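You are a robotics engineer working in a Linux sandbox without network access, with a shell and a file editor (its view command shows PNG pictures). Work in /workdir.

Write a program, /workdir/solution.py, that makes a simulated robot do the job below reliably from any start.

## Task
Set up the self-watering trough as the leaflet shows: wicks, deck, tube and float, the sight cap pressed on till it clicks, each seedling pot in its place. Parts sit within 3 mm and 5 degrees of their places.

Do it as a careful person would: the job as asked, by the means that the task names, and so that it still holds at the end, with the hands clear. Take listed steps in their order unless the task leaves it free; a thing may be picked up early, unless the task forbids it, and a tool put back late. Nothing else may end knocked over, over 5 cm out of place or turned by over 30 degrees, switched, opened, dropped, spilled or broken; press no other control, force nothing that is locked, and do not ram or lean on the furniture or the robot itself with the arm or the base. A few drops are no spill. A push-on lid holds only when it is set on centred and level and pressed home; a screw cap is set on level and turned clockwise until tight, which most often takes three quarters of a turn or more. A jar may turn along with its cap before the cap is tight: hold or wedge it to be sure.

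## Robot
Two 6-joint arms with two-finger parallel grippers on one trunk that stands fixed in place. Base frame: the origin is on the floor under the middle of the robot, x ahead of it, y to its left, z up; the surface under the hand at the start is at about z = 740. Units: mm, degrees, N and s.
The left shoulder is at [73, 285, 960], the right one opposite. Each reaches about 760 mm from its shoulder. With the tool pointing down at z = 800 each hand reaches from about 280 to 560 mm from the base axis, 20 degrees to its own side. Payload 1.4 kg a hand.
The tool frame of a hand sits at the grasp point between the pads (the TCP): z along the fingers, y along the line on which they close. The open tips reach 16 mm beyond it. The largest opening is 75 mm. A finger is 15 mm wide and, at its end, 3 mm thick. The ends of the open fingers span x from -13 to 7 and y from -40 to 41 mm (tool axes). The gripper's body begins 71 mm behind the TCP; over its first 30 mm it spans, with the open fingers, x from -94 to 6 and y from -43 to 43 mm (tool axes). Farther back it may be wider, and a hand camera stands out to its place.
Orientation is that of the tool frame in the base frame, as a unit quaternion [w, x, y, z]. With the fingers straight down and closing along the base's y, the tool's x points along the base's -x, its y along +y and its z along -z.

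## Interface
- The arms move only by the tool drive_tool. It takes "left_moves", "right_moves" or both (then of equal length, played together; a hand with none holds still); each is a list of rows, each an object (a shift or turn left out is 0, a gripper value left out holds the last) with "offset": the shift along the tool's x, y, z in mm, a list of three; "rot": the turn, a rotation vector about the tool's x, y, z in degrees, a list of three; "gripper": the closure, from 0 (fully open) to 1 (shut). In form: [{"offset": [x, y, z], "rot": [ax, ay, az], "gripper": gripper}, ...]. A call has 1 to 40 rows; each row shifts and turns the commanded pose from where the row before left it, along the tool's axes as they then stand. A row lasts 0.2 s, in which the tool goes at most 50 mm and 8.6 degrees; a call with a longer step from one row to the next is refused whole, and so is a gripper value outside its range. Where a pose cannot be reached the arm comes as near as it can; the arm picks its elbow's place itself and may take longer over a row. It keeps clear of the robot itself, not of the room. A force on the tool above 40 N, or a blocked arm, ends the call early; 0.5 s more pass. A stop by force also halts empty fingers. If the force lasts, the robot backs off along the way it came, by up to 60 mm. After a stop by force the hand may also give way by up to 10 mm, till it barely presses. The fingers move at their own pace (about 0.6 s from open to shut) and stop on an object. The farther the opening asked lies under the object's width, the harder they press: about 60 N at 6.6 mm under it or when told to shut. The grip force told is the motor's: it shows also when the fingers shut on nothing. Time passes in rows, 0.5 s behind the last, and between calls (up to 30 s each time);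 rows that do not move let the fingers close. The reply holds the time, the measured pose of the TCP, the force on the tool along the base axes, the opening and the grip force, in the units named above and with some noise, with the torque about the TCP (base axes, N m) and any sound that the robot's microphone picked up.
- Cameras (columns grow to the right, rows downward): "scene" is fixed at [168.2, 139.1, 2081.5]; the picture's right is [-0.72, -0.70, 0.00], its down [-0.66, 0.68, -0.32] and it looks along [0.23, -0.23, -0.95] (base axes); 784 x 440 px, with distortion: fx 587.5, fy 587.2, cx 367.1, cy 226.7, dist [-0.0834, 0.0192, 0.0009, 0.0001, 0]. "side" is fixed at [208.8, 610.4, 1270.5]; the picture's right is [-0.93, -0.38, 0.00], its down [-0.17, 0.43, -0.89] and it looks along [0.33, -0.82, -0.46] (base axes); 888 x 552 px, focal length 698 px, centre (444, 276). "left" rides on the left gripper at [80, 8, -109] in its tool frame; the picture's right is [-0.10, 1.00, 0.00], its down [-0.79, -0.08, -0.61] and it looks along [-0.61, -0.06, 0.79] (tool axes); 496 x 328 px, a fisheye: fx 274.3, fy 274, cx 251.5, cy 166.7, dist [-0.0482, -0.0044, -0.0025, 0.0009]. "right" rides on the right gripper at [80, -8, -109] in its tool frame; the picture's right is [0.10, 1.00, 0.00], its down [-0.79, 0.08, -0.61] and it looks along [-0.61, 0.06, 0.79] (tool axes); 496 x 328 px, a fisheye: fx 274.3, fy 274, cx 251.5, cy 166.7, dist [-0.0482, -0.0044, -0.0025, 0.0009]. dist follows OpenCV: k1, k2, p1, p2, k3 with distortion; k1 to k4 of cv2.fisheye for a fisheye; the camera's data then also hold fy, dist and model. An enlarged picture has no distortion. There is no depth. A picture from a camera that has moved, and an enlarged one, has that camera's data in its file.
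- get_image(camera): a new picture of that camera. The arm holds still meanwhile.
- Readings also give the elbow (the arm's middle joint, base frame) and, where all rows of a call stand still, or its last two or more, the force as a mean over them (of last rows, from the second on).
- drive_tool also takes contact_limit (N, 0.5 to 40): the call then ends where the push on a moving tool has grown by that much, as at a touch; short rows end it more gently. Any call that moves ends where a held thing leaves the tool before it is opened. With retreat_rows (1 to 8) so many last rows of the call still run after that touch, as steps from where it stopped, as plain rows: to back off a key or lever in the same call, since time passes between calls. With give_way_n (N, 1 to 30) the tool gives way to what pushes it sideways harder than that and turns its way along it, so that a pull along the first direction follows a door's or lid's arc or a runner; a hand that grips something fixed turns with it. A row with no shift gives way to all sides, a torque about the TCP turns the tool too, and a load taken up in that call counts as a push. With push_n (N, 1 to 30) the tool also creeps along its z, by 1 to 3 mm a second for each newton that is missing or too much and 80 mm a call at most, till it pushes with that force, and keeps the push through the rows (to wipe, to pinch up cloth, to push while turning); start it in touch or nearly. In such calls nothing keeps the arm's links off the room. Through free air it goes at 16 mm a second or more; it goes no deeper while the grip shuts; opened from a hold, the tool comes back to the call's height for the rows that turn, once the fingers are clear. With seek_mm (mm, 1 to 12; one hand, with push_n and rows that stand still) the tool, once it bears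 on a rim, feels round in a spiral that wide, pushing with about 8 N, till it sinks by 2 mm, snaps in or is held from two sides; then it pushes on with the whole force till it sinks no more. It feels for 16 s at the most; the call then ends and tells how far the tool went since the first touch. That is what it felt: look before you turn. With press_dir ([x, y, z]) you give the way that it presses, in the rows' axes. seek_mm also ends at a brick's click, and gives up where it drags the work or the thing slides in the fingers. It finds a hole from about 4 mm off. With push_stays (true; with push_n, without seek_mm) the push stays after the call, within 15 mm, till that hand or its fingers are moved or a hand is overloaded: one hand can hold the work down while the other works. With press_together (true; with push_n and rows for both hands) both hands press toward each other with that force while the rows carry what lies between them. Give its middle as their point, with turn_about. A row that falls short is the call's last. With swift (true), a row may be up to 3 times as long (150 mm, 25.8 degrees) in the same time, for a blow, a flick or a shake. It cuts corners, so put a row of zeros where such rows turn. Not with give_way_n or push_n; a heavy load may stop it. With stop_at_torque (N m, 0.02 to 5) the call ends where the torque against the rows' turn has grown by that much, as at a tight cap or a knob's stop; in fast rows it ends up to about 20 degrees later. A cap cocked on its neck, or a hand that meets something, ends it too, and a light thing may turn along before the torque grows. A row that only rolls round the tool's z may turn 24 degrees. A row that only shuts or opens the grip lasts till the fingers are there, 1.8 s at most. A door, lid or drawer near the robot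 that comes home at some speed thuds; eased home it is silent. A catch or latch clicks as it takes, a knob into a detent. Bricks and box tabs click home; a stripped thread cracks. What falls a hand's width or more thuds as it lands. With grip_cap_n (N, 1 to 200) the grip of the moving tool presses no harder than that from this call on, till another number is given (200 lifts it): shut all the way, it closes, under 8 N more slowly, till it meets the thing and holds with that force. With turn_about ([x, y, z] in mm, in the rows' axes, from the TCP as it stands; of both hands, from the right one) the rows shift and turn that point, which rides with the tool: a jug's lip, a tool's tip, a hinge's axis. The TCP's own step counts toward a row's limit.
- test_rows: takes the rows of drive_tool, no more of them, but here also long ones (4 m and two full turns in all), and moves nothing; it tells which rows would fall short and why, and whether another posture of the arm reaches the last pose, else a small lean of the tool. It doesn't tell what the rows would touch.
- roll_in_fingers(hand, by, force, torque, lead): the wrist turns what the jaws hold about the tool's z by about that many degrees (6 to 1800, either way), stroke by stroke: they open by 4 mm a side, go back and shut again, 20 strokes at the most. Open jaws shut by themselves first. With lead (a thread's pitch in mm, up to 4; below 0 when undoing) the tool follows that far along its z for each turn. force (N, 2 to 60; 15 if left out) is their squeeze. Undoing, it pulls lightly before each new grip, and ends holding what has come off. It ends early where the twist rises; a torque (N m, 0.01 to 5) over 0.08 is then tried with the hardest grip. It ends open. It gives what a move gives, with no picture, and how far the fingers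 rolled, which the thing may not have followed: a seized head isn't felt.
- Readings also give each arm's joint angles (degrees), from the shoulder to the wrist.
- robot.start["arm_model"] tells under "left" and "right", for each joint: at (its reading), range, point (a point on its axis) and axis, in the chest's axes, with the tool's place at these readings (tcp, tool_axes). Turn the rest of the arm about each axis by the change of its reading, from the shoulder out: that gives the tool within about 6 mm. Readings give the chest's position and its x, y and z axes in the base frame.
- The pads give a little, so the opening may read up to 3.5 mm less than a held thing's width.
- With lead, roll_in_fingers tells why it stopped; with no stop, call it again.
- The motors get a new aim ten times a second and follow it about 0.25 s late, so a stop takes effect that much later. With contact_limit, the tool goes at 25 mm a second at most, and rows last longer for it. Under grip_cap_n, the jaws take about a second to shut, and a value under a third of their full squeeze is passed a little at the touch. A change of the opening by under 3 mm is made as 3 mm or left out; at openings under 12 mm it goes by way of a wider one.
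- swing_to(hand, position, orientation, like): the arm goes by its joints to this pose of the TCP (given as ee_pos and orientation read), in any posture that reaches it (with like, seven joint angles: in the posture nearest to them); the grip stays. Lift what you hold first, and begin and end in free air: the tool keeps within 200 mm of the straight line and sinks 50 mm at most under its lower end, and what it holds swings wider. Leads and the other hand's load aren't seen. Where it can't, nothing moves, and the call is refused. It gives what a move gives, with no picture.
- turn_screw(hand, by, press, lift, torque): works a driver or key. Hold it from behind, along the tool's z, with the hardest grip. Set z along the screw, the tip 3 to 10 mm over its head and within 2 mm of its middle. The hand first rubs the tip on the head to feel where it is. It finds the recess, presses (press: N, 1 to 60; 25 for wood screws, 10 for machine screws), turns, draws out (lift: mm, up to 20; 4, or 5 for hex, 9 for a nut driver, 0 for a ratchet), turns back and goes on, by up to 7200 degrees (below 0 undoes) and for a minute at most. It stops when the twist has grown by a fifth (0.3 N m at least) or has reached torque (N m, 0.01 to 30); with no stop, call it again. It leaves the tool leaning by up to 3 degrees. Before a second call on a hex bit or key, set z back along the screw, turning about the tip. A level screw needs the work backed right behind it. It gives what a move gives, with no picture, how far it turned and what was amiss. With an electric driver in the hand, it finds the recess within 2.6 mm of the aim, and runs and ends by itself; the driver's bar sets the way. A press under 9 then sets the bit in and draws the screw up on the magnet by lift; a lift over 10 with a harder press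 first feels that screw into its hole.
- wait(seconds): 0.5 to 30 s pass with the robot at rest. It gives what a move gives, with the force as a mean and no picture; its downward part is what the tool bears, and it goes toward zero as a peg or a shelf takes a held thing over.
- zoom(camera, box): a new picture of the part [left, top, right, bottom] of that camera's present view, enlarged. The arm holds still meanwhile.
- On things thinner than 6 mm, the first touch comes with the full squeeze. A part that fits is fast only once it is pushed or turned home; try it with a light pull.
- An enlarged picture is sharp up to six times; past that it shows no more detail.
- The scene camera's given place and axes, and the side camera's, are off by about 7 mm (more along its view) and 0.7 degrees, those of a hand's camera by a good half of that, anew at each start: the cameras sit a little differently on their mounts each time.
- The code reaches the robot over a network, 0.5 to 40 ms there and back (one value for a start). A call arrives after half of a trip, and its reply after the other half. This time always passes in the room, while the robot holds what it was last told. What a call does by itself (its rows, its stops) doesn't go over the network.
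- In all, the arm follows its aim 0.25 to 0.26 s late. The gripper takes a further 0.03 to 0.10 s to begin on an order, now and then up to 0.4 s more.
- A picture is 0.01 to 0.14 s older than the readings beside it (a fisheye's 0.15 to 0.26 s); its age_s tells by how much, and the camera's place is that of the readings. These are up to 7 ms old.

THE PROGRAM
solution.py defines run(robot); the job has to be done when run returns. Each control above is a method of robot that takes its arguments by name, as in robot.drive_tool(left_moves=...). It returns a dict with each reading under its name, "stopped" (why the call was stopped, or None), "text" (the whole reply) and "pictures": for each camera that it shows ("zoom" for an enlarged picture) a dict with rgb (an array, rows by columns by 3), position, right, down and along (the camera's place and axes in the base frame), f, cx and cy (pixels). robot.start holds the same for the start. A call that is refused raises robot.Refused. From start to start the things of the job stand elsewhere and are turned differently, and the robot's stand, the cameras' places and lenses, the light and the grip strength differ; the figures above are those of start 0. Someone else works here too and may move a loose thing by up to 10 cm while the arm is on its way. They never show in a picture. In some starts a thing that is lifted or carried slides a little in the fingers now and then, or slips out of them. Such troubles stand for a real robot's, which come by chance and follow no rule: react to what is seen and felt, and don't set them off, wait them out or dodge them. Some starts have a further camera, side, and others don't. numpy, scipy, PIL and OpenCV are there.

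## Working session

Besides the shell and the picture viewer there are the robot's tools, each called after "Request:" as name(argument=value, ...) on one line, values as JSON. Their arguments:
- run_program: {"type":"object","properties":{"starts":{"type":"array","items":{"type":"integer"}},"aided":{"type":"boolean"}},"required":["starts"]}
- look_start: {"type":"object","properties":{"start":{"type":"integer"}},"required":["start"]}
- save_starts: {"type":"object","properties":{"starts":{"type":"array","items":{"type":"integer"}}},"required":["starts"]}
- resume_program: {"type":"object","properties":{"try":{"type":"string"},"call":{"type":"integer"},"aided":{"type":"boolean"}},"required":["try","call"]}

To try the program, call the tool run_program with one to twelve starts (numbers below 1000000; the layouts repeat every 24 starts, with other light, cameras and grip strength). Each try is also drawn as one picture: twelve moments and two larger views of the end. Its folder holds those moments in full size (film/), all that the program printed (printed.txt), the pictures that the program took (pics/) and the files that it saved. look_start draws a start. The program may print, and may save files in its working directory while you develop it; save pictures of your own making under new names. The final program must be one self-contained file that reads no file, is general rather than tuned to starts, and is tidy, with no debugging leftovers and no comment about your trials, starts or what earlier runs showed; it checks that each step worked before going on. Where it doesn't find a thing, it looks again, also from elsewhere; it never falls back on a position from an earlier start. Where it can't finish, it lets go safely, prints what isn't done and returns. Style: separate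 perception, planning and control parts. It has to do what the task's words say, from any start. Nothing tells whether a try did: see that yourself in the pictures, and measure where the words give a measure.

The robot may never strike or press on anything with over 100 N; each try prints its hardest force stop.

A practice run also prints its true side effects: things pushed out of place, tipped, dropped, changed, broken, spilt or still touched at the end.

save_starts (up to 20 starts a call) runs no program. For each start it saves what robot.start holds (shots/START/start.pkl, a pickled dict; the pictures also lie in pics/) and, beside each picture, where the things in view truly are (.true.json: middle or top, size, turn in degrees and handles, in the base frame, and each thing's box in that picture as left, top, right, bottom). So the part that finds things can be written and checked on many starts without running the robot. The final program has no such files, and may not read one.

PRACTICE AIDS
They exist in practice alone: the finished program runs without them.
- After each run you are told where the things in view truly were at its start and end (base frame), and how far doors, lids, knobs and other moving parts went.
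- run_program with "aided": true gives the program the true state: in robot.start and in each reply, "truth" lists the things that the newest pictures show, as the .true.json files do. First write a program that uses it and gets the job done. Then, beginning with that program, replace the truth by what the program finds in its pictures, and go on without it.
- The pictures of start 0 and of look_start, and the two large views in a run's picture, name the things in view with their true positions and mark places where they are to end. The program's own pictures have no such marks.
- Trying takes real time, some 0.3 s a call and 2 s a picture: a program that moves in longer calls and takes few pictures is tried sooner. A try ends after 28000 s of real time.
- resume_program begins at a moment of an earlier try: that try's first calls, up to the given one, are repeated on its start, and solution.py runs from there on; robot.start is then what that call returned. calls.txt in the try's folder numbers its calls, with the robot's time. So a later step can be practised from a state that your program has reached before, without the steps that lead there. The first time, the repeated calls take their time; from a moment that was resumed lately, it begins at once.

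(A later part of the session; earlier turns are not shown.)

View /workdir/v/a.png

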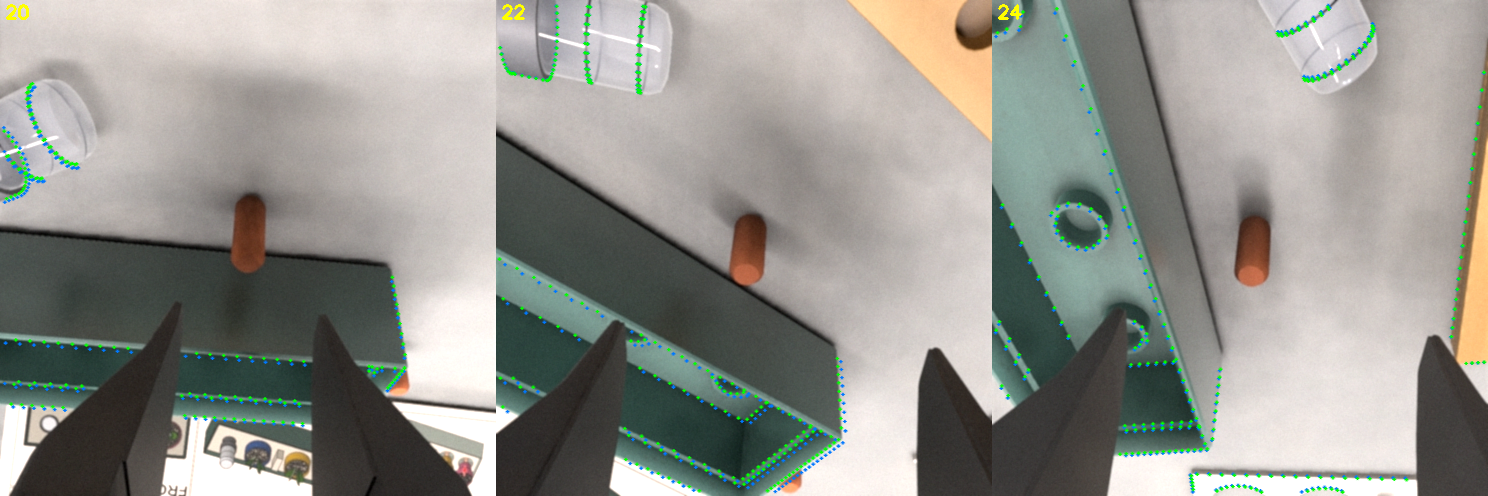

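```bash
cd /workdir/dev; cat > ck.py <<'E'
from vm import *
import io,zlib
_CLS={c.__name__:c for c in list(globals().values()) if isinstance(c,type)}
class Refused(Exception): pass
class _Un(pickle.Unpickler):
    def persistent_load(s,p):
        if p[0]=='field': return np.frombuffer(p[1],np.uint8).reshape(p[2]).astype(np.float32)
        if p[0]=='refused': return Refused
        if p[0]=='view':
            v=View.__new__(View); v.f,v.centre,v.told,v.size=p[1:]; return v
        if p[0]=='pic': return np.zeros(p[1],np.uint8)
        return {'kind':lambda:KINDS[p[1]],'rob':lambda:None,'cls':lambda:_CLS[p[1]],'none':lambda:None}[p[0]]()
def load(run,n): return _Un(io.BytesIO(zlib.decompress(open(rundir(run)+f'/ck{n}','rb').read()))).load()[0]
if __name__=='__main__':
    job=load(sys.argv[1],sys.argv[2])
    for t in job.bench.things: print(t.kind.name,t.state,t.middle,t.pose[:3,2],round(heading(t.pose[:3,0])),t.sighted,t.refuted)
E
OMP_NUM_THREADS=1 python3 ck.py 025_start4 18; ls /workdir/runs/025_start12 | grep ck | head -4;  grep -n "!!" /workdir/runs/025_start12/out.txt; ls /workdir/shots/4/pics; python3 - <<'E'
import json,glob
for s in (4,12,13):
    j=json.load(open(glob.glob(f'/workdir/shots/{s}/pics/*scene.true.json')[0]))
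    print(s,[(t.get('name'),t.get('middle') or t.get('top')) for t in (j if isinstance(j,list) else j['things'])])
E
```

```text
trough loose [557.26 -82.88 771.04] [0.01 0.   1.  ] -90 True []
leaflet loose [734.77  13.96 872.02] [ 0. -0.  1.] -95 False []
deck loose [434.35 201.12 750.01] [-0.  0.  1.] 172 False []
parts block loose [376.55 -62.49 747.87] [0. 0. 1.] 90 False []
float loose [ 376.53 -105.02  788.87] [-0.  0.  1.] 90 False []
pink pot loose [ 376.26 -387.73  765.03] [-0.  0.  1.] 0 False []
yellow pot loose [ 310.1  -178.69  765.  ] [-0. -0.  1.] 0 False []
blue pot loose [ 432.52 -224.82  765.01] [-0. -0.  1.] 0 False []
tube loose [ 643.3  -282.02  774.99] [-0.  0.  1.] 0 False []
wick loose [489.29 -24.13 758.  ] [-0. -0.  1.] 0 False []
wick loose [ 362.31 -328.61  758.  ] [-0.  0.  1.] 0 False []
wick loose [489.03 -24.33 758.  ] [-0. -0.  1.] 0 False []
sight cap loose [ 458.   -110.06  754.99] [-0.44  0.9  -0.03] -64 False []
ck10
ck100
ck111
ck124
70:!! Looking again: the wick isn't where it was
100:!! Looking again: the wick isn't where it was
130:!! Looking again: the wick isn't where it was
160:!! Looking again: the wick isn't where it was
190:!! Looking again: the wick isn't where it was
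220:!! Looking again: the wick isn't where it was
250:!! Looking again: the wick isn't where it was
617:!! The trough is set up.
000_left.json
000_left.png
000_left.true.json
000_right.json
000_right.png
000_right.true.json
000_scene.json
000_scene.png
000_scene.true.json
000_side.json
000_side.png
000_side.true.json
4 [('watering trough', None), ('clay wick', None), ('clay wick', None), ('clay wick', None), ('pot deck', None), ('level tube', None), ('level float', None), ('pink seedling pot', None), ('yellow seedling pot', None), ('blue seedling pot', None), ('sight cap', None), ('valve wheel', None), ('pressure gauge', None), ('filter screen', None), ('parts block', None), ('filter bowl', None)]
12 [('watering trough', None), ('clay wick', None), ('clay wick', None), ('clay wick', None), ('pot deck', None), ('level tube', None), ('level float', None), ('pink seedling pot', None), ('yellow seedling pot', None), ('blue seedling pot', None), ('sight cap', None), ('parts block', None), ('filter screen', None), ('valve wheel', None), ('filter bowl', None), ('trough leaflet', None)]
13 [('watering trough', None), ('clay wick', None), ('clay wick', None), ('clay wick', None), ('pot deck', None), ('level tube', None), ('level float', None), ('pink seedling pot', None), ('yellow seedling pot', None), ('blue seedling pot', None), ('sight cap', None), ('parts block', None), ('filter screen', None), ('valve wheel', None), ('filter bowl', None)]
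```

```bash
cd /workdir/dev; cat sv4.py; ls /workdir/runs | tr '\n' ' '; ls /workdir/cache | head; ls /workdir/shots | tr '\n' ' '; python3 -c "
import json,glob
j=json.load(open(glob.glob('/workdir/shots/4/pics/*scene.true.json')[0])); print(str(j)[:900])"
```

```text
from sv import *
import time
KN={'watering trough':TROUGH,'trough leaflet':LEAFLET,'pot deck':DECK,'parts block':BLOCK,'level float':FLOAT,'pink seedling pot':POTS['pink'],'yellow seedling pot':POTS['yellow'],'blue seedling pot':POTS['blue'],'level tube':TUBE,'clay wick':WICK,'sight cap':CAP}
def arms_of(D): 
    st=D['start']; return [Arm(st['arm_model'][s],np.array(st['chest position'])) for s in('left','right')]
def joints(arm,q):
    T,p,_=arm.chain(np.array(q,float)); return np.vstack([p[:5],T[:3,3]])
if __name__=='__main__':
  for s in map(int,sys.argv[1:]):
    t0=time.time(); D=load(s); v=plan_view([View(t) for t in D['tiles']]); B=Bench(); eye=Node(B.belief,None,v.told,variances((7,7,12),0.7))
    S=B.survey(eye,v,[joints(a,q) for a,q in zip(arms_of(D),D['q'])]); C=Clutter(S); tr=truth(s); out=[]
    for t in B.things:
        Ts=[truth_pose(x) for x in tr if KN.get(x['name']) is t.kind]
        if t.state=='lost': out.append(t.kind.name+' LOST'); continue
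        if not Ts or t.kind is LEAFLET: continue
        T=min(Ts,key=lambda T:np.linalg.norm((T-t.pose)[:3,3])); d=(t.pose-T)[:3,3]
        if t.kind is TROUGH: d0=d; out.append(f'off {d0}')
        a=angle_between(T[:3,2],t.pose[:3,2]) if t.kind.round else angle_between(T[:3,0],t.pose[:3,0])
        if t.kind is BLOCK: a=min(a,180-a)
        if np.linalg.norm(d-d0)>7 or a>4: out.append(f'{t.kind.name} {d-d0} {a:.0f}')
    print(s,'; '.join(out),f'[{time.time()-t0:.0f}]',flush=True)
    pickle.dump(dict(poses=[(t.state,t.pose) for t in B.things],clutter=C.__dict__,off=d0),open(f'/workdir/cache/sv{s}.pkl','wb'))
    im=v.rgb[:,:,::-1].copy(); uu,vv=np.meshgrid(np.arange(v.size[0]),np.arange(v.size[1])); 
    X=np.stack([CORNER[0]+uu*PIXEL,CORNER[1]-vv*PIXEL,0*uu+TABLE+30],-1); m=(C.distance(X.reshape(-1,3))==0).reshape(uu.shape)
    im[m]=im[m]//2+np.array([0,0,120],np.uint8); m=~C.on_table(X)&~m; im[m]=im[m]//2+np.array([120,0,0],np.uint8)
    for t in B.standing():
        cv2.polylines(im,[cv2.convexHull(np.rint(S.pixels(apply(t.pose,t.kind.corners()))).astype(np.int32))],True,(0,255,255),2)
    cv2.imwrite(f'/tmp/sv{s}.png',cv2.resize(im,None,fx=.36,fy=.36,interpolation=cv2.INTER_AREA))
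003_start0 005_start0 006_start0 007_start0 008_start0 008_start1 008_start6 009_start10 009_start11 009_start12 009_start13 009_start14 009_start2 009_start3 009_start4 009_start5 009_start7 009_start8 009_start9 010_start15 010_start16 010_start17 010_start18 010_start19 010_start20 010_start21 010_start22 010_start23 011_start0 011_start3 012_start3 013_start3 013_start5 014_start3 015_start3 016_start3 017_start3 018_start0 018_start3 018_start5 018_start6 019_start3 020_start3 021_start3 022_start3 023_start3 024_start1 024_start10 024_start11 024_start2 024_start4 024_start7 024_start8 024_start9 025_start1 025_start12 025_start13 025_start4 sv0.pkl
sv1.pkl
sv10.pkl
sv11.pkl
sv12.pkl
sv13.pkl
sv14.pkl
sv15.pkl
sv16.pkl
sv17.pkl
0 1 10 1000 1001 1002 1003 11 12 13 14 15 16 17 18 19 2 20 21 22 23 24 25 26 27 28 29 3 30 31 4 5 50006 50007 50008 50009 6 7 777777 777778 777779 777780 8 9 {'time_s': 0.0, 'things': [{'name': 'watering trough', 'centre': [538.0, -90.0, 771.0], 'size': [270.0, 80.0, 62.0], 'yaw': -90.0, 'tilt': 0, 'foot_top_z': [740.0, 802.0], 'box': [345, 155, 461, 258]}, {'name': 'clay wick', 'centre': [470.0, -32.0, 758.0], 'size': [14.0, 14.0, 36.0], 'yaw': 152.0, 'tilt': 0, 'foot_top_z': [740.0, 776.0], 'box': [360, 209, 366, 219]}, {'name': 'clay wick', 'centre': [575.0, 74.0, 758.0], 'size': [14.0, 14.0, 36.0], 'yaw': -13.0, 'tilt': 0, 'foot_top_z': [740.0, 776.0], 'box': [354, 151, 361, 162]}, {'name': 'clay wick', 'centre': [344.0, -336.0, 758.0], 'size': [14.0, 14.0, 36.0], 'yaw': 16.0, 'tilt': 0, 'foot_top_z': [740.0, 776.0], 'box': [431, 338, 439, 347]}, {'name': 'pot deck', 'centre': [415.0, 194.0, 754.0], 'size': [258.0, 68.0, 29.0], 'yaw': 172.0, 'tilt': 0, 'foot_top_z': [740.0, 769.0], 'box': [226, 136, 327, 220]}, {'name': 'level tube', 'cen
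```

```bash
cd /workdir/dev; cat > t20.py <<'E'
from vm import *
import inspect
src=open('/workdir/src/b_parts.py').read()
a=src.index('def trough_shape'); b=src.index('def deck_shape'); code=src[a:b]
def variant(old,new):
    g=dict(globals()); assert old in code; exec(code.replace(old,new),g); return g['trough_shape']()
old='s.rectangle(132.3, 37.3, RIM - 0.3, (1, 0), LIGHT, facing=(1, -0.25))'
shapes=[TROUGH.shape,variant(old,old.replace('LIGHT','ANY')),variant(old,old.replace('LIGHT','-LIGHT'))]
for run in sys.argv[1:]:
    M=meas(run)
    for i,m in enumerate(M):
        if m['kind']!='trough': continue
        deck=[p for n,p,g in m['screens'] if n=='deck']
        rel=(inv(m['T'])@deck[0])[:3,3] if deck else None
        decked=deck and np.hypot(*rel[:2])<30 and rel[2]<62
        if not decked and i%4: continue
        v=getview(run,m['call']); fs=[fit_shape(v,s,m['T'],m['cov'],scr(m)) for s in shapes]
        nxt=[x for x in M if x['call']==m['call'] and x['kind']=='deck' and x['fit'] is not None]
        out=''
        for f in fs:
            if not f: continue
            d=(inv(f.pose)@nxt[0]['fit'])[:3,3]-(0,0,50) if decked and nxt else (inv(fs[0].pose)@f.pose)[:3,3]
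            out+=f' | {f.count} {f.found:.2f} {f.score:.2f} {d.round(1)}'
        print(run[4:],m['call'],'D' if decked else 'e',out,flush=True)
E
(OMP_NUM_THREADS=1 python3 t20.py 025_start4 025_start1 > /tmp/o1 &  OMP_NUM_THREADS=1 python3 t20.py 025_start12 025_start13 024_start7 024_start8 > /tmp/o2; wait); cat /tmp/o1 /tmp/o2 | cut -c1-150
```

```text
start4 44 e  | 189 0.89 0.60 [0. 0. 0.] | 189 0.89 0.60 [-0.1  0.1 -0.1] | 190 0.88 0.56 [ 0.4 -1.   1. ]
start4 55 e  | 189 0.91 0.61 [0. 0. 0.] | 189 0.90 0.60 [-0.1  0.2 -0.2] | 188 0.88 0.55 [ 0.4 -0.9  0.9]
start4 76 e  | 332 0.94 0.65 [0. 0. 0.] | 332 0.94 0.64 [ 0.   0.1 -0. ] | 337 0.80 0.56 [-0.1 -0.   0. ]
start4 107 e  | 223 0.92 0.65 [0. 0. 0.] | 223 0.92 0.65 [ 0.1 -0.   0. ] | 222 0.75 0.52 [-0.  0.  0.]
start4 122 e  | 140 0.88 0.59 [0. 0. 0.] | 140 0.87 0.59 [-0.  0. -0.] | 144 0.85 0.52 [ 0.5 -1.5  1.6]
start4 128 e  | 160 0.61 0.34 [0. 0. 0.] | 156 0.65 0.38 [ 1.   0.3 -0.2] | 160 0.66 0.38 [0.3 0.9 0. ]
start4 151 e  | 150 0.87 0.59 [0. 0. 0.] | 150 0.91 0.59 [-0. -0.  0.] | 150 0.75 0.51 [-0.7 -0.7  0.8]
start4 177 D  | 126 0.66 0.49 [0.6 2.3 8.4] | 147 0.82 0.58 [ 0.   0.9 -0.3] | 147 0.80 0.58 [ 0.1  0.9 -0.2]
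start4 179 D  | 101 0.93 0.66 [2.4 2.8 5.7] | 101 0.93 0.66 [2.4 2.8 5.7] | 101 0.93 0.66 [2.4 2.8 5.7]
start4 181 D  | 144 0.58 0.43 [2.1 1.9 7. ] | 150 0.61 0.42 [ 1.1 -7.1  4.8] | 146 0.53 0.41 [-0.3  1.1  7.5]
start4 191 D  | 91 0.71 0.54 [  9.5 -14.3   9.5] | 158 0.89 0.68 [-0.9  1.2 -0.4] | 156 0.90 0.69 [-0.9  0.6  0.6]
start4 204 e  | 30 0.83 0.58 [0. 0. 0.] | 31 0.84 0.58 [-1.6 -0.1 -0.9] | 33 0.82 0.58 [-1.1 -0.  -0.6]
start4 212 D  | 68 0.66 0.55 [-6.   5.9  4.8] | 68 0.66 0.55 [-6.   5.9  4.8] | 68 0.66 0.55 [-6.   5.9  4.8]
start4 214 D  | 161 0.57 0.44 [4.6 5.4 5.2] | 160 0.78 0.49 [-0.5  0.9  0.7] | 164 0.82 0.57 [-0.4  0.1  0.7]
start4 216 D  | 160 0.59 0.44 [3.5 3.6 7. ] | 168 0.78 0.52 [-1.1  0.7  0.5] | 167 0.77 0.53 [-1.2  0.4  0.9]
start4 227 D  | 93 0.73 0.55 [ 10.  -13.7  10. ] | 40 0.93 0.73 [0.3 0.6 9. ] | 80 0.94 0.74 [3.3 0.5 9.1]
start4 245 e  | 21 0.95 0.70 [0. 0. 0.] | 21 0.95 0.70 [0. 0. 0.] | 21 0.95 0.70 [0. 0. 0.]
start4 254 D  | 69 0.70 0.56 [-4.9  5.8  4.8] | 69 0.70 0.56 [-4.9  5.8  4.8] | 69 0.70 0.56 [-4.9  5.8  4.8]
start4 256 D  | 148 0.59 0.44 [-2.3  2.7  7.7] | 171 0.73 0.46 [1.  0.7 1.2] | 194 0.70 0.48 [ 1.1 -0.1  1.1]
start4 258 D  | 172 0.56 0.42 [3.1 3.  7.3] | 176 0.47 0.32 [ 2.3 -1.2  6. ] | 180 0.77 0.53 [0.5 0.4 0.7]
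start4 267 D  | 151 0.61 0.47 [5.  5.  3.7] | 161 0.88 0.65 [ 1.   1.2 -1.1] | 157 0.90 0.68 [ 0.8  0.6 -0.1]
start4 281 e  | 106 0.85 0.61 [0. 0. 0.] | 106 0.86 0.61 [ 0.  -0.1  0.1] | 110 0.53 0.28 [-3.1 -2.  -0.8]
start4 291 D  | 52 1.00 0.74 [0.6 0.  7.9] | 56 0.86 0.63 [0.6 0.2 7.8] | 55 0.96 0.78 [ 0.8 -0.   5.5]
start4 297 D  | 65 0.71 0.57 [2.8 7.2 2.7] | 65 0.71 0.57 [2.8 7.2 2.7] | 65 0.71 0.57 [2.8 7.2 2.7]
start4 299 D  | 163 0.58 0.45 [4.  5.3 5.1] | 168 0.72 0.45 [-1.2  1.   0.4] | 180 0.71 0.49 [-1.1  0.3  0.2]
start4 301 D  | 161 0.59 0.45 [3.  3.7 7.1] | 191 0.67 0.46 [-1.6  0.9  0.3] | 186 0.68 0.47 [-1.7  0.7  0.6]
start4 312 D  | 157 0.67 0.49 [-1.2 -0.1 -0.2] | 158 0.89 0.66 [-0.9  0.6 -0.7] | 157 0.90 0.66 [-1.   0.1  0.2]
start4 330 e  | 102 0.78 0.53 [0. 0. 0.] | 102 0.78 0.53 [0. 0. 0.] | 120 0.64 0.37 [-2.2 -1.7 -2.2]
start4 336 D  | 65 0.86 0.53 [ 1.2 -0.4  1.9] | 65 0.86 0.53 [ 1.2 -0.4  1.9] | 65 0.86 0.53 [ 1.2 -0.4  1.9]
start1 34 e  | 310 0.96 0.68 [0. 0. 0.] | 310 0.97 0.68 [ 0.  0. -0.] | 312 0.81 0.57 [-0.1 -0.  -0. ]
start1 42 e  | 37 0.81 0.59 [0. 0. 0.] | 37 0.81 0.59 [-0.  -0.1  0.1] | 38 0.79 0.57 [-0.2 -0.9  0.5]
start1 70 e  | 149 0.68 0.50 [0. 0. 0.] | 149 0.68 0.50 [0. 0. 0.] | 149 0.68 0.50 [0. 0. 0.]
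start1 82 e  | 326 0.92 0.65 [0. 0. 0.] | 326 0.92 0.65 [ 0.  0. -0.] | 326 0.89 0.58 [ 0.  -0.   0.1]
start1 133 e  | 62 0.82 0.58 [0. 0. 0.] | 22 0.86 0.60 [-1.7 -0.1  2.4] | 103 0.56 0.32 [-1.6 -0.3 -2. ]
start1 141 D  | 53 0.92 0.65 [0.1 0.8 5. ] | 53 0.92 0.65 [0.1 0.8 5. ] | 53 0.92 0.65 [0.1 0.8 5. ]
start12 28 e  | 358 0.97 0.69 [0. 0. 0.] | 358 0.97 0.69 [ 0.  0. -0.] | 365 0.89 0.61 [-0.  -0.1 -0. ]
start12 40 e  | 128 0.70 0.54 [0. 0. 0.] | 128 0.70 0.54 [ 0.   0.  -0.1] | 123 0.80 0.53 [ 1.9 -2.1  0.7]
start12 42 e  | 69 0.84 0.58 [0. 0. 0.] | 69 0.84 0.58 [ 0.  -0.1  0.1] | 64 0.86 0.55 [ 0.2 -0.3  0.1]
start12 44 e  | 48 0.96 0.62 [0. 0. 0.] | 48 0.96 0.62 [ 0.1 -0.   0. ] | 50 0.82 0.55 [ 0.9 -0.3  0.4]
start12 150 e  | 182 0.58 0.39 [0. 0. 0.] | 182 0.58 0.39 [0. 0. 0.] | 182 0.58 0.39 [0. 0. 0.]
start12 183 e  | 84 0.87 0.69 [0. 0. 0.] | 84 0.87 0.68 [ 0.  -0.2 -0.1] | 83 0.75 0.56 [0.1 0.4 2.8]
start12 189 D  | 123 0.80 0.50 [-0.9 -0.4  1.7] | 123 0.80 0.50 [-0.9 -0.4  1.7] | 123 0.80 0.50 [-0.9 -0.4  1.7]
start13 45 e  | 177 0.94 0.60 [0. 0. 0.] | 177 0.94 0.60 [0. 0. 0.] | 177 0.94 0.60 [0. 0. 0.]
start13 60 e  | 243 0.72 0.44 [0. 0. 0.] | 243 0.72 0.44 [0. 0. 0.] | 243 0.72 0.44 [0. 0. 0.]
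start13 120 e  | 132 0.80 0.55 [0. 0. 0.] | 132 0.80 0.55 [ 0.  -0.2  0.1] | 131 0.73 0.47 [ 0.3 -1.3  0.8]
start13 146 D  | 160 0.72 0.53 [ 0.7 -0.6  0.4] | 160 0.95 0.70 [ 0.7 -0.3  0.3] | 160 0.94 0.70 [ 0.8 -0.6  0.7]
start7 16 e  | 319 0.84 0.61 [0. 0. 0.] | 319 0.82 0.60 [-0.   0.1 -0.1] | 329 0.86 0.58 [ 0.  -0.5  0.8]
start7 42 e  | 130 0.89 0.66 [0. 0. 0.] | 130 0.88 0.66 [ 0. -0.  0.] | 129 0.87 0.58 [ 0.5 -0.9  0.8]
start7 54 e  | 290 0.94 0.68 [0. 0. 0.] | 290 0.94 0.68 [ 0. -0.  0.] | 298 0.80 0.56 [-0.1 -0.  -0.1]
start7 103 D  | 66 0.91 0.76 [-0.6  1.9 11.5] | 65 0.94 0.78 [-0.3  1.8  7.1] | 66 0.91 0.77 [-0.3  1.8  7. ]
start7 109 D  | 159 0.60 0.44 [-0.3  1.3  0. ] | 159 0.86 0.64 [-0.3  1.6 -0.2] | 158 0.84 0.63 [-0.3  1.4  0. ]
start8 16 e  | 312 0.89 0.64 [0. 0. 0.] | 312 0.91 0.64 [-0.  0. -0.] | 320 0.87 0.59 [ 0.1 -0.9  0.9]
start8 18 e  | 58 0.86 0.54 [0. 0. 0.] | 58 0.81 0.52 [-0.1  0.7 -0.2] | 59 0.78 0.50 [ 0.1 -0.5 -0.3]
start8 42 e  | 150 0.87 0.63 [0. 0. 0.] | 150 0.88 0.63 [-0.1 -0.1  0. ] | 150 0.85 0.54 [ 0.2  0.2 -0.4]
start8 62 e  | 118 0.92 0.65 [0. 0. 0.] | 117 0.91 0.65 [ 0.  -0.1  0.1] | 117 0.93 0.58 [ 0.3 -1.2  0.7]
start8 87 e  | 93 0.92 0.67 [0. 0. 0.] | 94 0.93 0.67 [-0.2  0.3 -0.2] | 96 0.91 0.59 [-0.6  0.4 -0.4]
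start8 129 D  | 159 0.67 0.47 [-1.1  1.2 -0.2] | 159 0.92 0.66 [-1.   1.6 -0.4] | 159 0.90 0.66 [-1.   1.3 -0. ]
```

```bash
cd /workdir/dev; cat > /tmp/e.py <<'E'
from ed import *
sub('src/b_parts.py',"s.rectangle(132.3, 37.3, RIM - 0.3, (1, 0), LIGHT, facing=(1, -0.25))","s.rectangle(132.3, 37.3, RIM - 0.3, (1, 0), ANY, facing=(1, -0.25))")
# twins
sub('src/e_survey.py','''    def hidden_share(''','''    def taken(self, kind, pose):
        """Whether a known thing that looks like this kind of part is at that place already."""
        middle = apply(pose, kind.shape.centre)
        return any(np.linalg.norm((t.middle - middle)[:2]) < 11 for t in self.standing()
                   if t.kind is kind or {t.kind, kind} == {WICK, FLOAT})

    def fits_with(self, thing, pose):
        """Whether a pose agrees with what is known of the thing and of the others."""
        return not self.taken(thing.kind, pose) and (thing is not self.trough or self.either_way(thing) or pose[:3, 0] @ thing.pose[:3, 0] > 0)

    def hidden_share(''')
sub('src/e_survey.py','''not thing.refutations(survey.eye @ fit.pose)
                     and (kind is not TROUGH or self.either_way(thing) or (survey.eye @ fit.pose)[:3, 0] @ thing.pose[:3, 0] > 0)]''','''not thing.refutations(survey.eye @ fit.pose)
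                     and self.fits_with(thing, survey.eye @ fit.pose)]''')
between('src/e_teyes.py','        poses = [pose for pose in poses if kind is not TROUGH','        fits = [fit_shape(view, kind.shape, inv(eye)','')
between('src/e_teyes.py','        twins = ','        if fits:','''        fits = [f for f in fits if f and f.count >= 25 and f.found > 0.65 and f.score > 0.3
                and thing.refutations(eye @ f.pose) < 2 and self.bench.fits_with(thing, eye @ f.pose)]
''')
# seats
sub('src/f_plan.py','''    `gates` are the heights over that place at which the part's foot meets an opening;
    `drops` are the heights at which it may be let go, each with a penalty.
    """

    def __init__(self, guide, x, z, gates, rise, play, drops):
        self.guide, self.local, self.gates = guide, frame(None, (x, 0, z)), gates
''','''    `gates` are the heights over that place at which the part's foot meets an opening, of which one may be `snug`;
    `drops` are the heights at which it may be let go, each with a penalty.
    """

    def __init__(self, guide, x, z, gates, rise, play, drops, snug=None):
        self.guide, self.local, self.gates, self.snug = guide, frame(None, (x, 0, z)), gates, snug
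''')
sub('src/j_job.py',"[45.6, 10], 62, 4, ((0, 0), (4, 1)))","[45.6, 10], 62, 4, ((0, 0), (4, 1)), snug=45.6)")
sub('src/j_job.py',"[26], 36, 4, ((0, 0),))","[26, CAP_DEPTH], 36, 4, ((0, 0),), snug=CAP_DEPTH)")
between('src/i_handle.py','    def leaning(','    def insert(','''    def leaning(self, hand, seat, way, clear, out, height, lean):
        """The tool's pose that leans the held part one `way`, with its foot `out` mm off its seat toward `clear`."""
        return self.holding_at(hand, frame(rot(np.cross(UP, way) * lean * DEG), seat.pose[:3, 3] + out * clear + height * UP))

    def hook(self, hand, seat, gate):
        """Works a part through a snug opening: its low side catches the rim, and it is righted while drawn against it."""
        thing, ahead = hand.held, heading(hand.pose[:3, 2] - hand.pose[:3, 0])
        ways = [direction(ahead + turn) for turn in (0, 180, 90, -90)]
        poses = np.array([self.leaning(hand, seat, way, way, 0, gate, 15) for way in ways])
        way = ways[np.argmin(hold_costs(self.planner.room(), hand.arm, poses, hand.gap, 5) + (0, 1, 3, 3))]
        clear = way if thing.kind is CAP else -way      # the cap goes round its rim, the tube inside
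        at, foot = functools.partial(self.leaning, hand, seat, way, clear), thing.local[:3, 3]
        for out, over in ((3, 1), (4.5, 0), (2, 0.5), (6, -1)):
            for _ in range(2):
                hand.settle(at(out, gate + 6, 15), 0.8, 3, foot)
                self.look_in(hand, seat)
            hand.go(at(out, gate + over, 15), step=3, touching=True)
            hand.bear([(at(0, gate + over, 15), 0 * UP), (at(1 - out, gate + over - 0.5, 15), -0.7 * clear)], foot)
            hand.bear([(at(-2, gate - 1, 10), -0.7 * clear - UP), (at(-2, gate - 3, 5), -0.7 * clear - 2 * UP),
                       (at(-1, gate - 6, 0), -0.3 * clear - 3 * UP)], foot)
            self.look_in(hand, seat)
            if seat.height(thing) < gate - 3 and seat.offset(thing) < 7 and seat.lean(thing) < 6:
                return
            hand.go(shifted(hand.pose, (gate + 7 - seat.height(thing)) * UP))
        raise Trouble(f"the {thing.kind.name} doesn't go in")

    def press(self, hand, seat):
        """Presses the cap down, harder each time, till it clicks."""
        for force in (14, 20, 26, 32, 32):
            pose = self.hold_over(hand, seat, seat.height(hand.held))
            hand.bear([(pose, -f * UP) for f in (3, force, force, 0)], hand.held.local[:3, 3])
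            self.look_in(hand, seat)
            if hand.clicked:
                return
        if seat.height(hand.held) > 2:
            raise Trouble("the sight cap doesn't go home")
        print("The sight cap is pressed home, but no click was heard.")

''')
sub('src/i_handle.py','''        for height in seat.gates:
            if height > site.drop:
                self.enter(hand, seat, height)
''','''        hand.clicked = False
        for gate in seat.gates:
            if gate > site.drop:
                (self.hook if gate == seat.snug else self.enter)(hand, seat, gate)
''')
sub('src/h_hand.py','self.clicks, self.registered = 0, False','self.clicked = self.registered = False')
sub('src/h_hand.py','self.clicks += bool(','self.clicked |= bool(')
sub('src/i_handle.py','''            if guide is not thing:
                self.eyes.measure(hand, view, guide)
''','''            self.eyes.measure(hand, view, guide)
''')
sub('src/i_handle.py',"self.planner.viewpoints(hands, thing.corners, 200, thing):","self.planner.viewpoints(hands, thing.corners, 180 + thing.kind.radius, thing):")
sub('src/j_job.py','''            if not plan:
                raise Trouble(f"there is no way to bring the {things[0].kind.name} to its place")
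''','''            if not plan:
                unsure = [t for t in things + self.bench.neighbours(seats[0].pose[:3, 3], 150) if not t.sighted]
                if not unsure:
                    raise Trouble(f"there is no way to bring the {things[0].kind.name} to its place")
                self.handler.sight(self.hands, unsure[0])
                continue
''')
E
python3 /tmp/e.py 2>&1 || (cp /tmp/e.py ./e_tmp.py; python3 e_tmp.py; rm e_tmp.py); cat sv.py; grep -v "settle\|  m" /workdir/runs/025_start13/out.txt | tail -32 | cut -c1-150
```

```text
Traceback (most recent call last):
  File "/tmp/e.py", line 1, in <module>
    from ed import *
ModuleNotFoundError: No module named 'ed'
from lib import *
from common import truth
def load(s):
    f=sorted(glob.glob(f'/workdir/runs/0[01][089]_start{s}/data.pkl'))[-1]
    return pickle.load(open(f,'rb'))
def truth_pose(t):
    c=np.array(t['centre'],float)
    if t['tilt']>45:
        R=about(2,t['yaw'])@about(1,t['tilt']); return frame(R,c-R[:,2]*t['size'][2]/2)
    return flat_pose(c[0],c[1],t['foot_top_z'][0],t['yaw'])
if __name__=='__main__':
    ims=[]
    for s in map(int,sys.argv[1:]):
        D=load(s); v=plan_view([View(t) for t in D['tiles']]); bare,rel=bare_table(v)
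        im=v.rgb[:,:,::-1].copy(); cs,_=cv2.findContours(bare.astype(np.uint8),cv2.RETR_LIST,cv2.CHAIN_APPROX_NONE); cv2.drawContours(im,cs,-1,(0,255,255),2)
        ims.append(cv2.resize(im,None,fx=.42,fy=.42,interpolation=cv2.INTER_AREA))
    grid(ims,6)
CHECKPOINT 210 advance
!! Looking again: there is no way to bring the sight cap to its place
CHECKPOINT 210 advance
survey [c211 398s] 
   survey c215 -> None ['leaflet']
!! Looking again: there is no way to bring the sight cap to its place
CHECKPOINT 215 advance
survey [c215 406s] 
   survey c219 -> None ['leaflet']
!! Looking again: there is no way to bring the sight cap to its place
CHECKPOINT 219 advance
survey [c219 416s] 
   survey c223 -> None ['leaflet']
!! Looking again: there is no way to bring the sight cap to its place
CHECKPOINT 223 advance
survey [c223 425s] 
   survey c227 -> None ['leaflet']
!! Looking again: there is no way to bring the sight cap to its place
CHECKPOINT 227 advance
survey [c227 436s] 
   survey c231 -> None ['leaflet']
!! Looking again: there is no way to bring the sight cap to its place
CHECKPOINT 231 advance
survey [c231 447s] 
   survey c235 -> None ['leaflet']
!! Looking again: there is no way to bring the sight cap to its place
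CHECKPOINT 235 advance
survey [c235 457s] 
   survey c239 -> None ['leaflet']
!! Looking again: there is no way to bring the sight cap to its place
!! Not done: sight cap, yellow pot, pink pot, blue pot
END 239 468 s, cpu 87
```

```bash
cd /workdir/dev; cat > collect.py <<'E'
import pickle
def run(robot):
    job=Job(robot); tiles=[]
    for hand in job.hands: hand.follow([hand.parked])
    s=job.eyes.scene; n=int(np.clip(np.ceil((s.pose[2,3]-TABLE)/s.lens["f"]/1.3),2,4)); tile=s.size/n; truth=list(robot.start['truth'])
    for c in itertools.product(range(n),repeat=2):
        low,high=tile*c-tile/30,tile*c+tile*31/30; low=np.clip(low,0,s.size-40); high=np.clip(high,low+40,s.size)
        r=robot.zoom(camera='scene',box=[int(v) for v in (*low,*high)]); tiles.append(r['pictures']['zoom']); truth+=r.get('truth',[])
    st={k:v for k,v in robot.start.items() if k!='pictures'}
    pickle.dump(dict(start=st,tiles=tiles,q=[h.joints for h in job.hands],truth=truth),open('data.pkl','wb'))
E
cd ..; python3 dev/build.py dev/collect.py; cat dev/common.py | head -20
```

```text
import pickle, json, glob, numpy as np, cv2
def truth(s):
    T={}
    for f in glob.glob(f'/workdir/shots/{s}/pics/*.true.json'):
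        for t in json.load(open(f))['things']:
            T[(t['name'],tuple(t['centre']))]=t
    return list(T.values())
def start(s): return pickle.load(open(f'/workdir/shots/{s}/start.pkl','rb'))
def loadpic(base):
    p=json.load(open(base+'.json'))
    for k in ('position','right','down','along','dist'):
        if k in p: p[k]=np.array(p[k],float)
    p['rgb']=cv2.imread(base+'.png')[:,:,::-1].copy()
    return p
def proj(p,X):
    X=np.atleast_2d(np.array(X,float)); d=X-p['position']
    x,y,z=d@p['right'],d@p['down'],d@p['along']
    fy=p.get('fy',p['f'])
    if p.get('model')=='fisheye':
        r=np.hypot(x,y); th=np.arctan2(r,z); k=p['dist']
```

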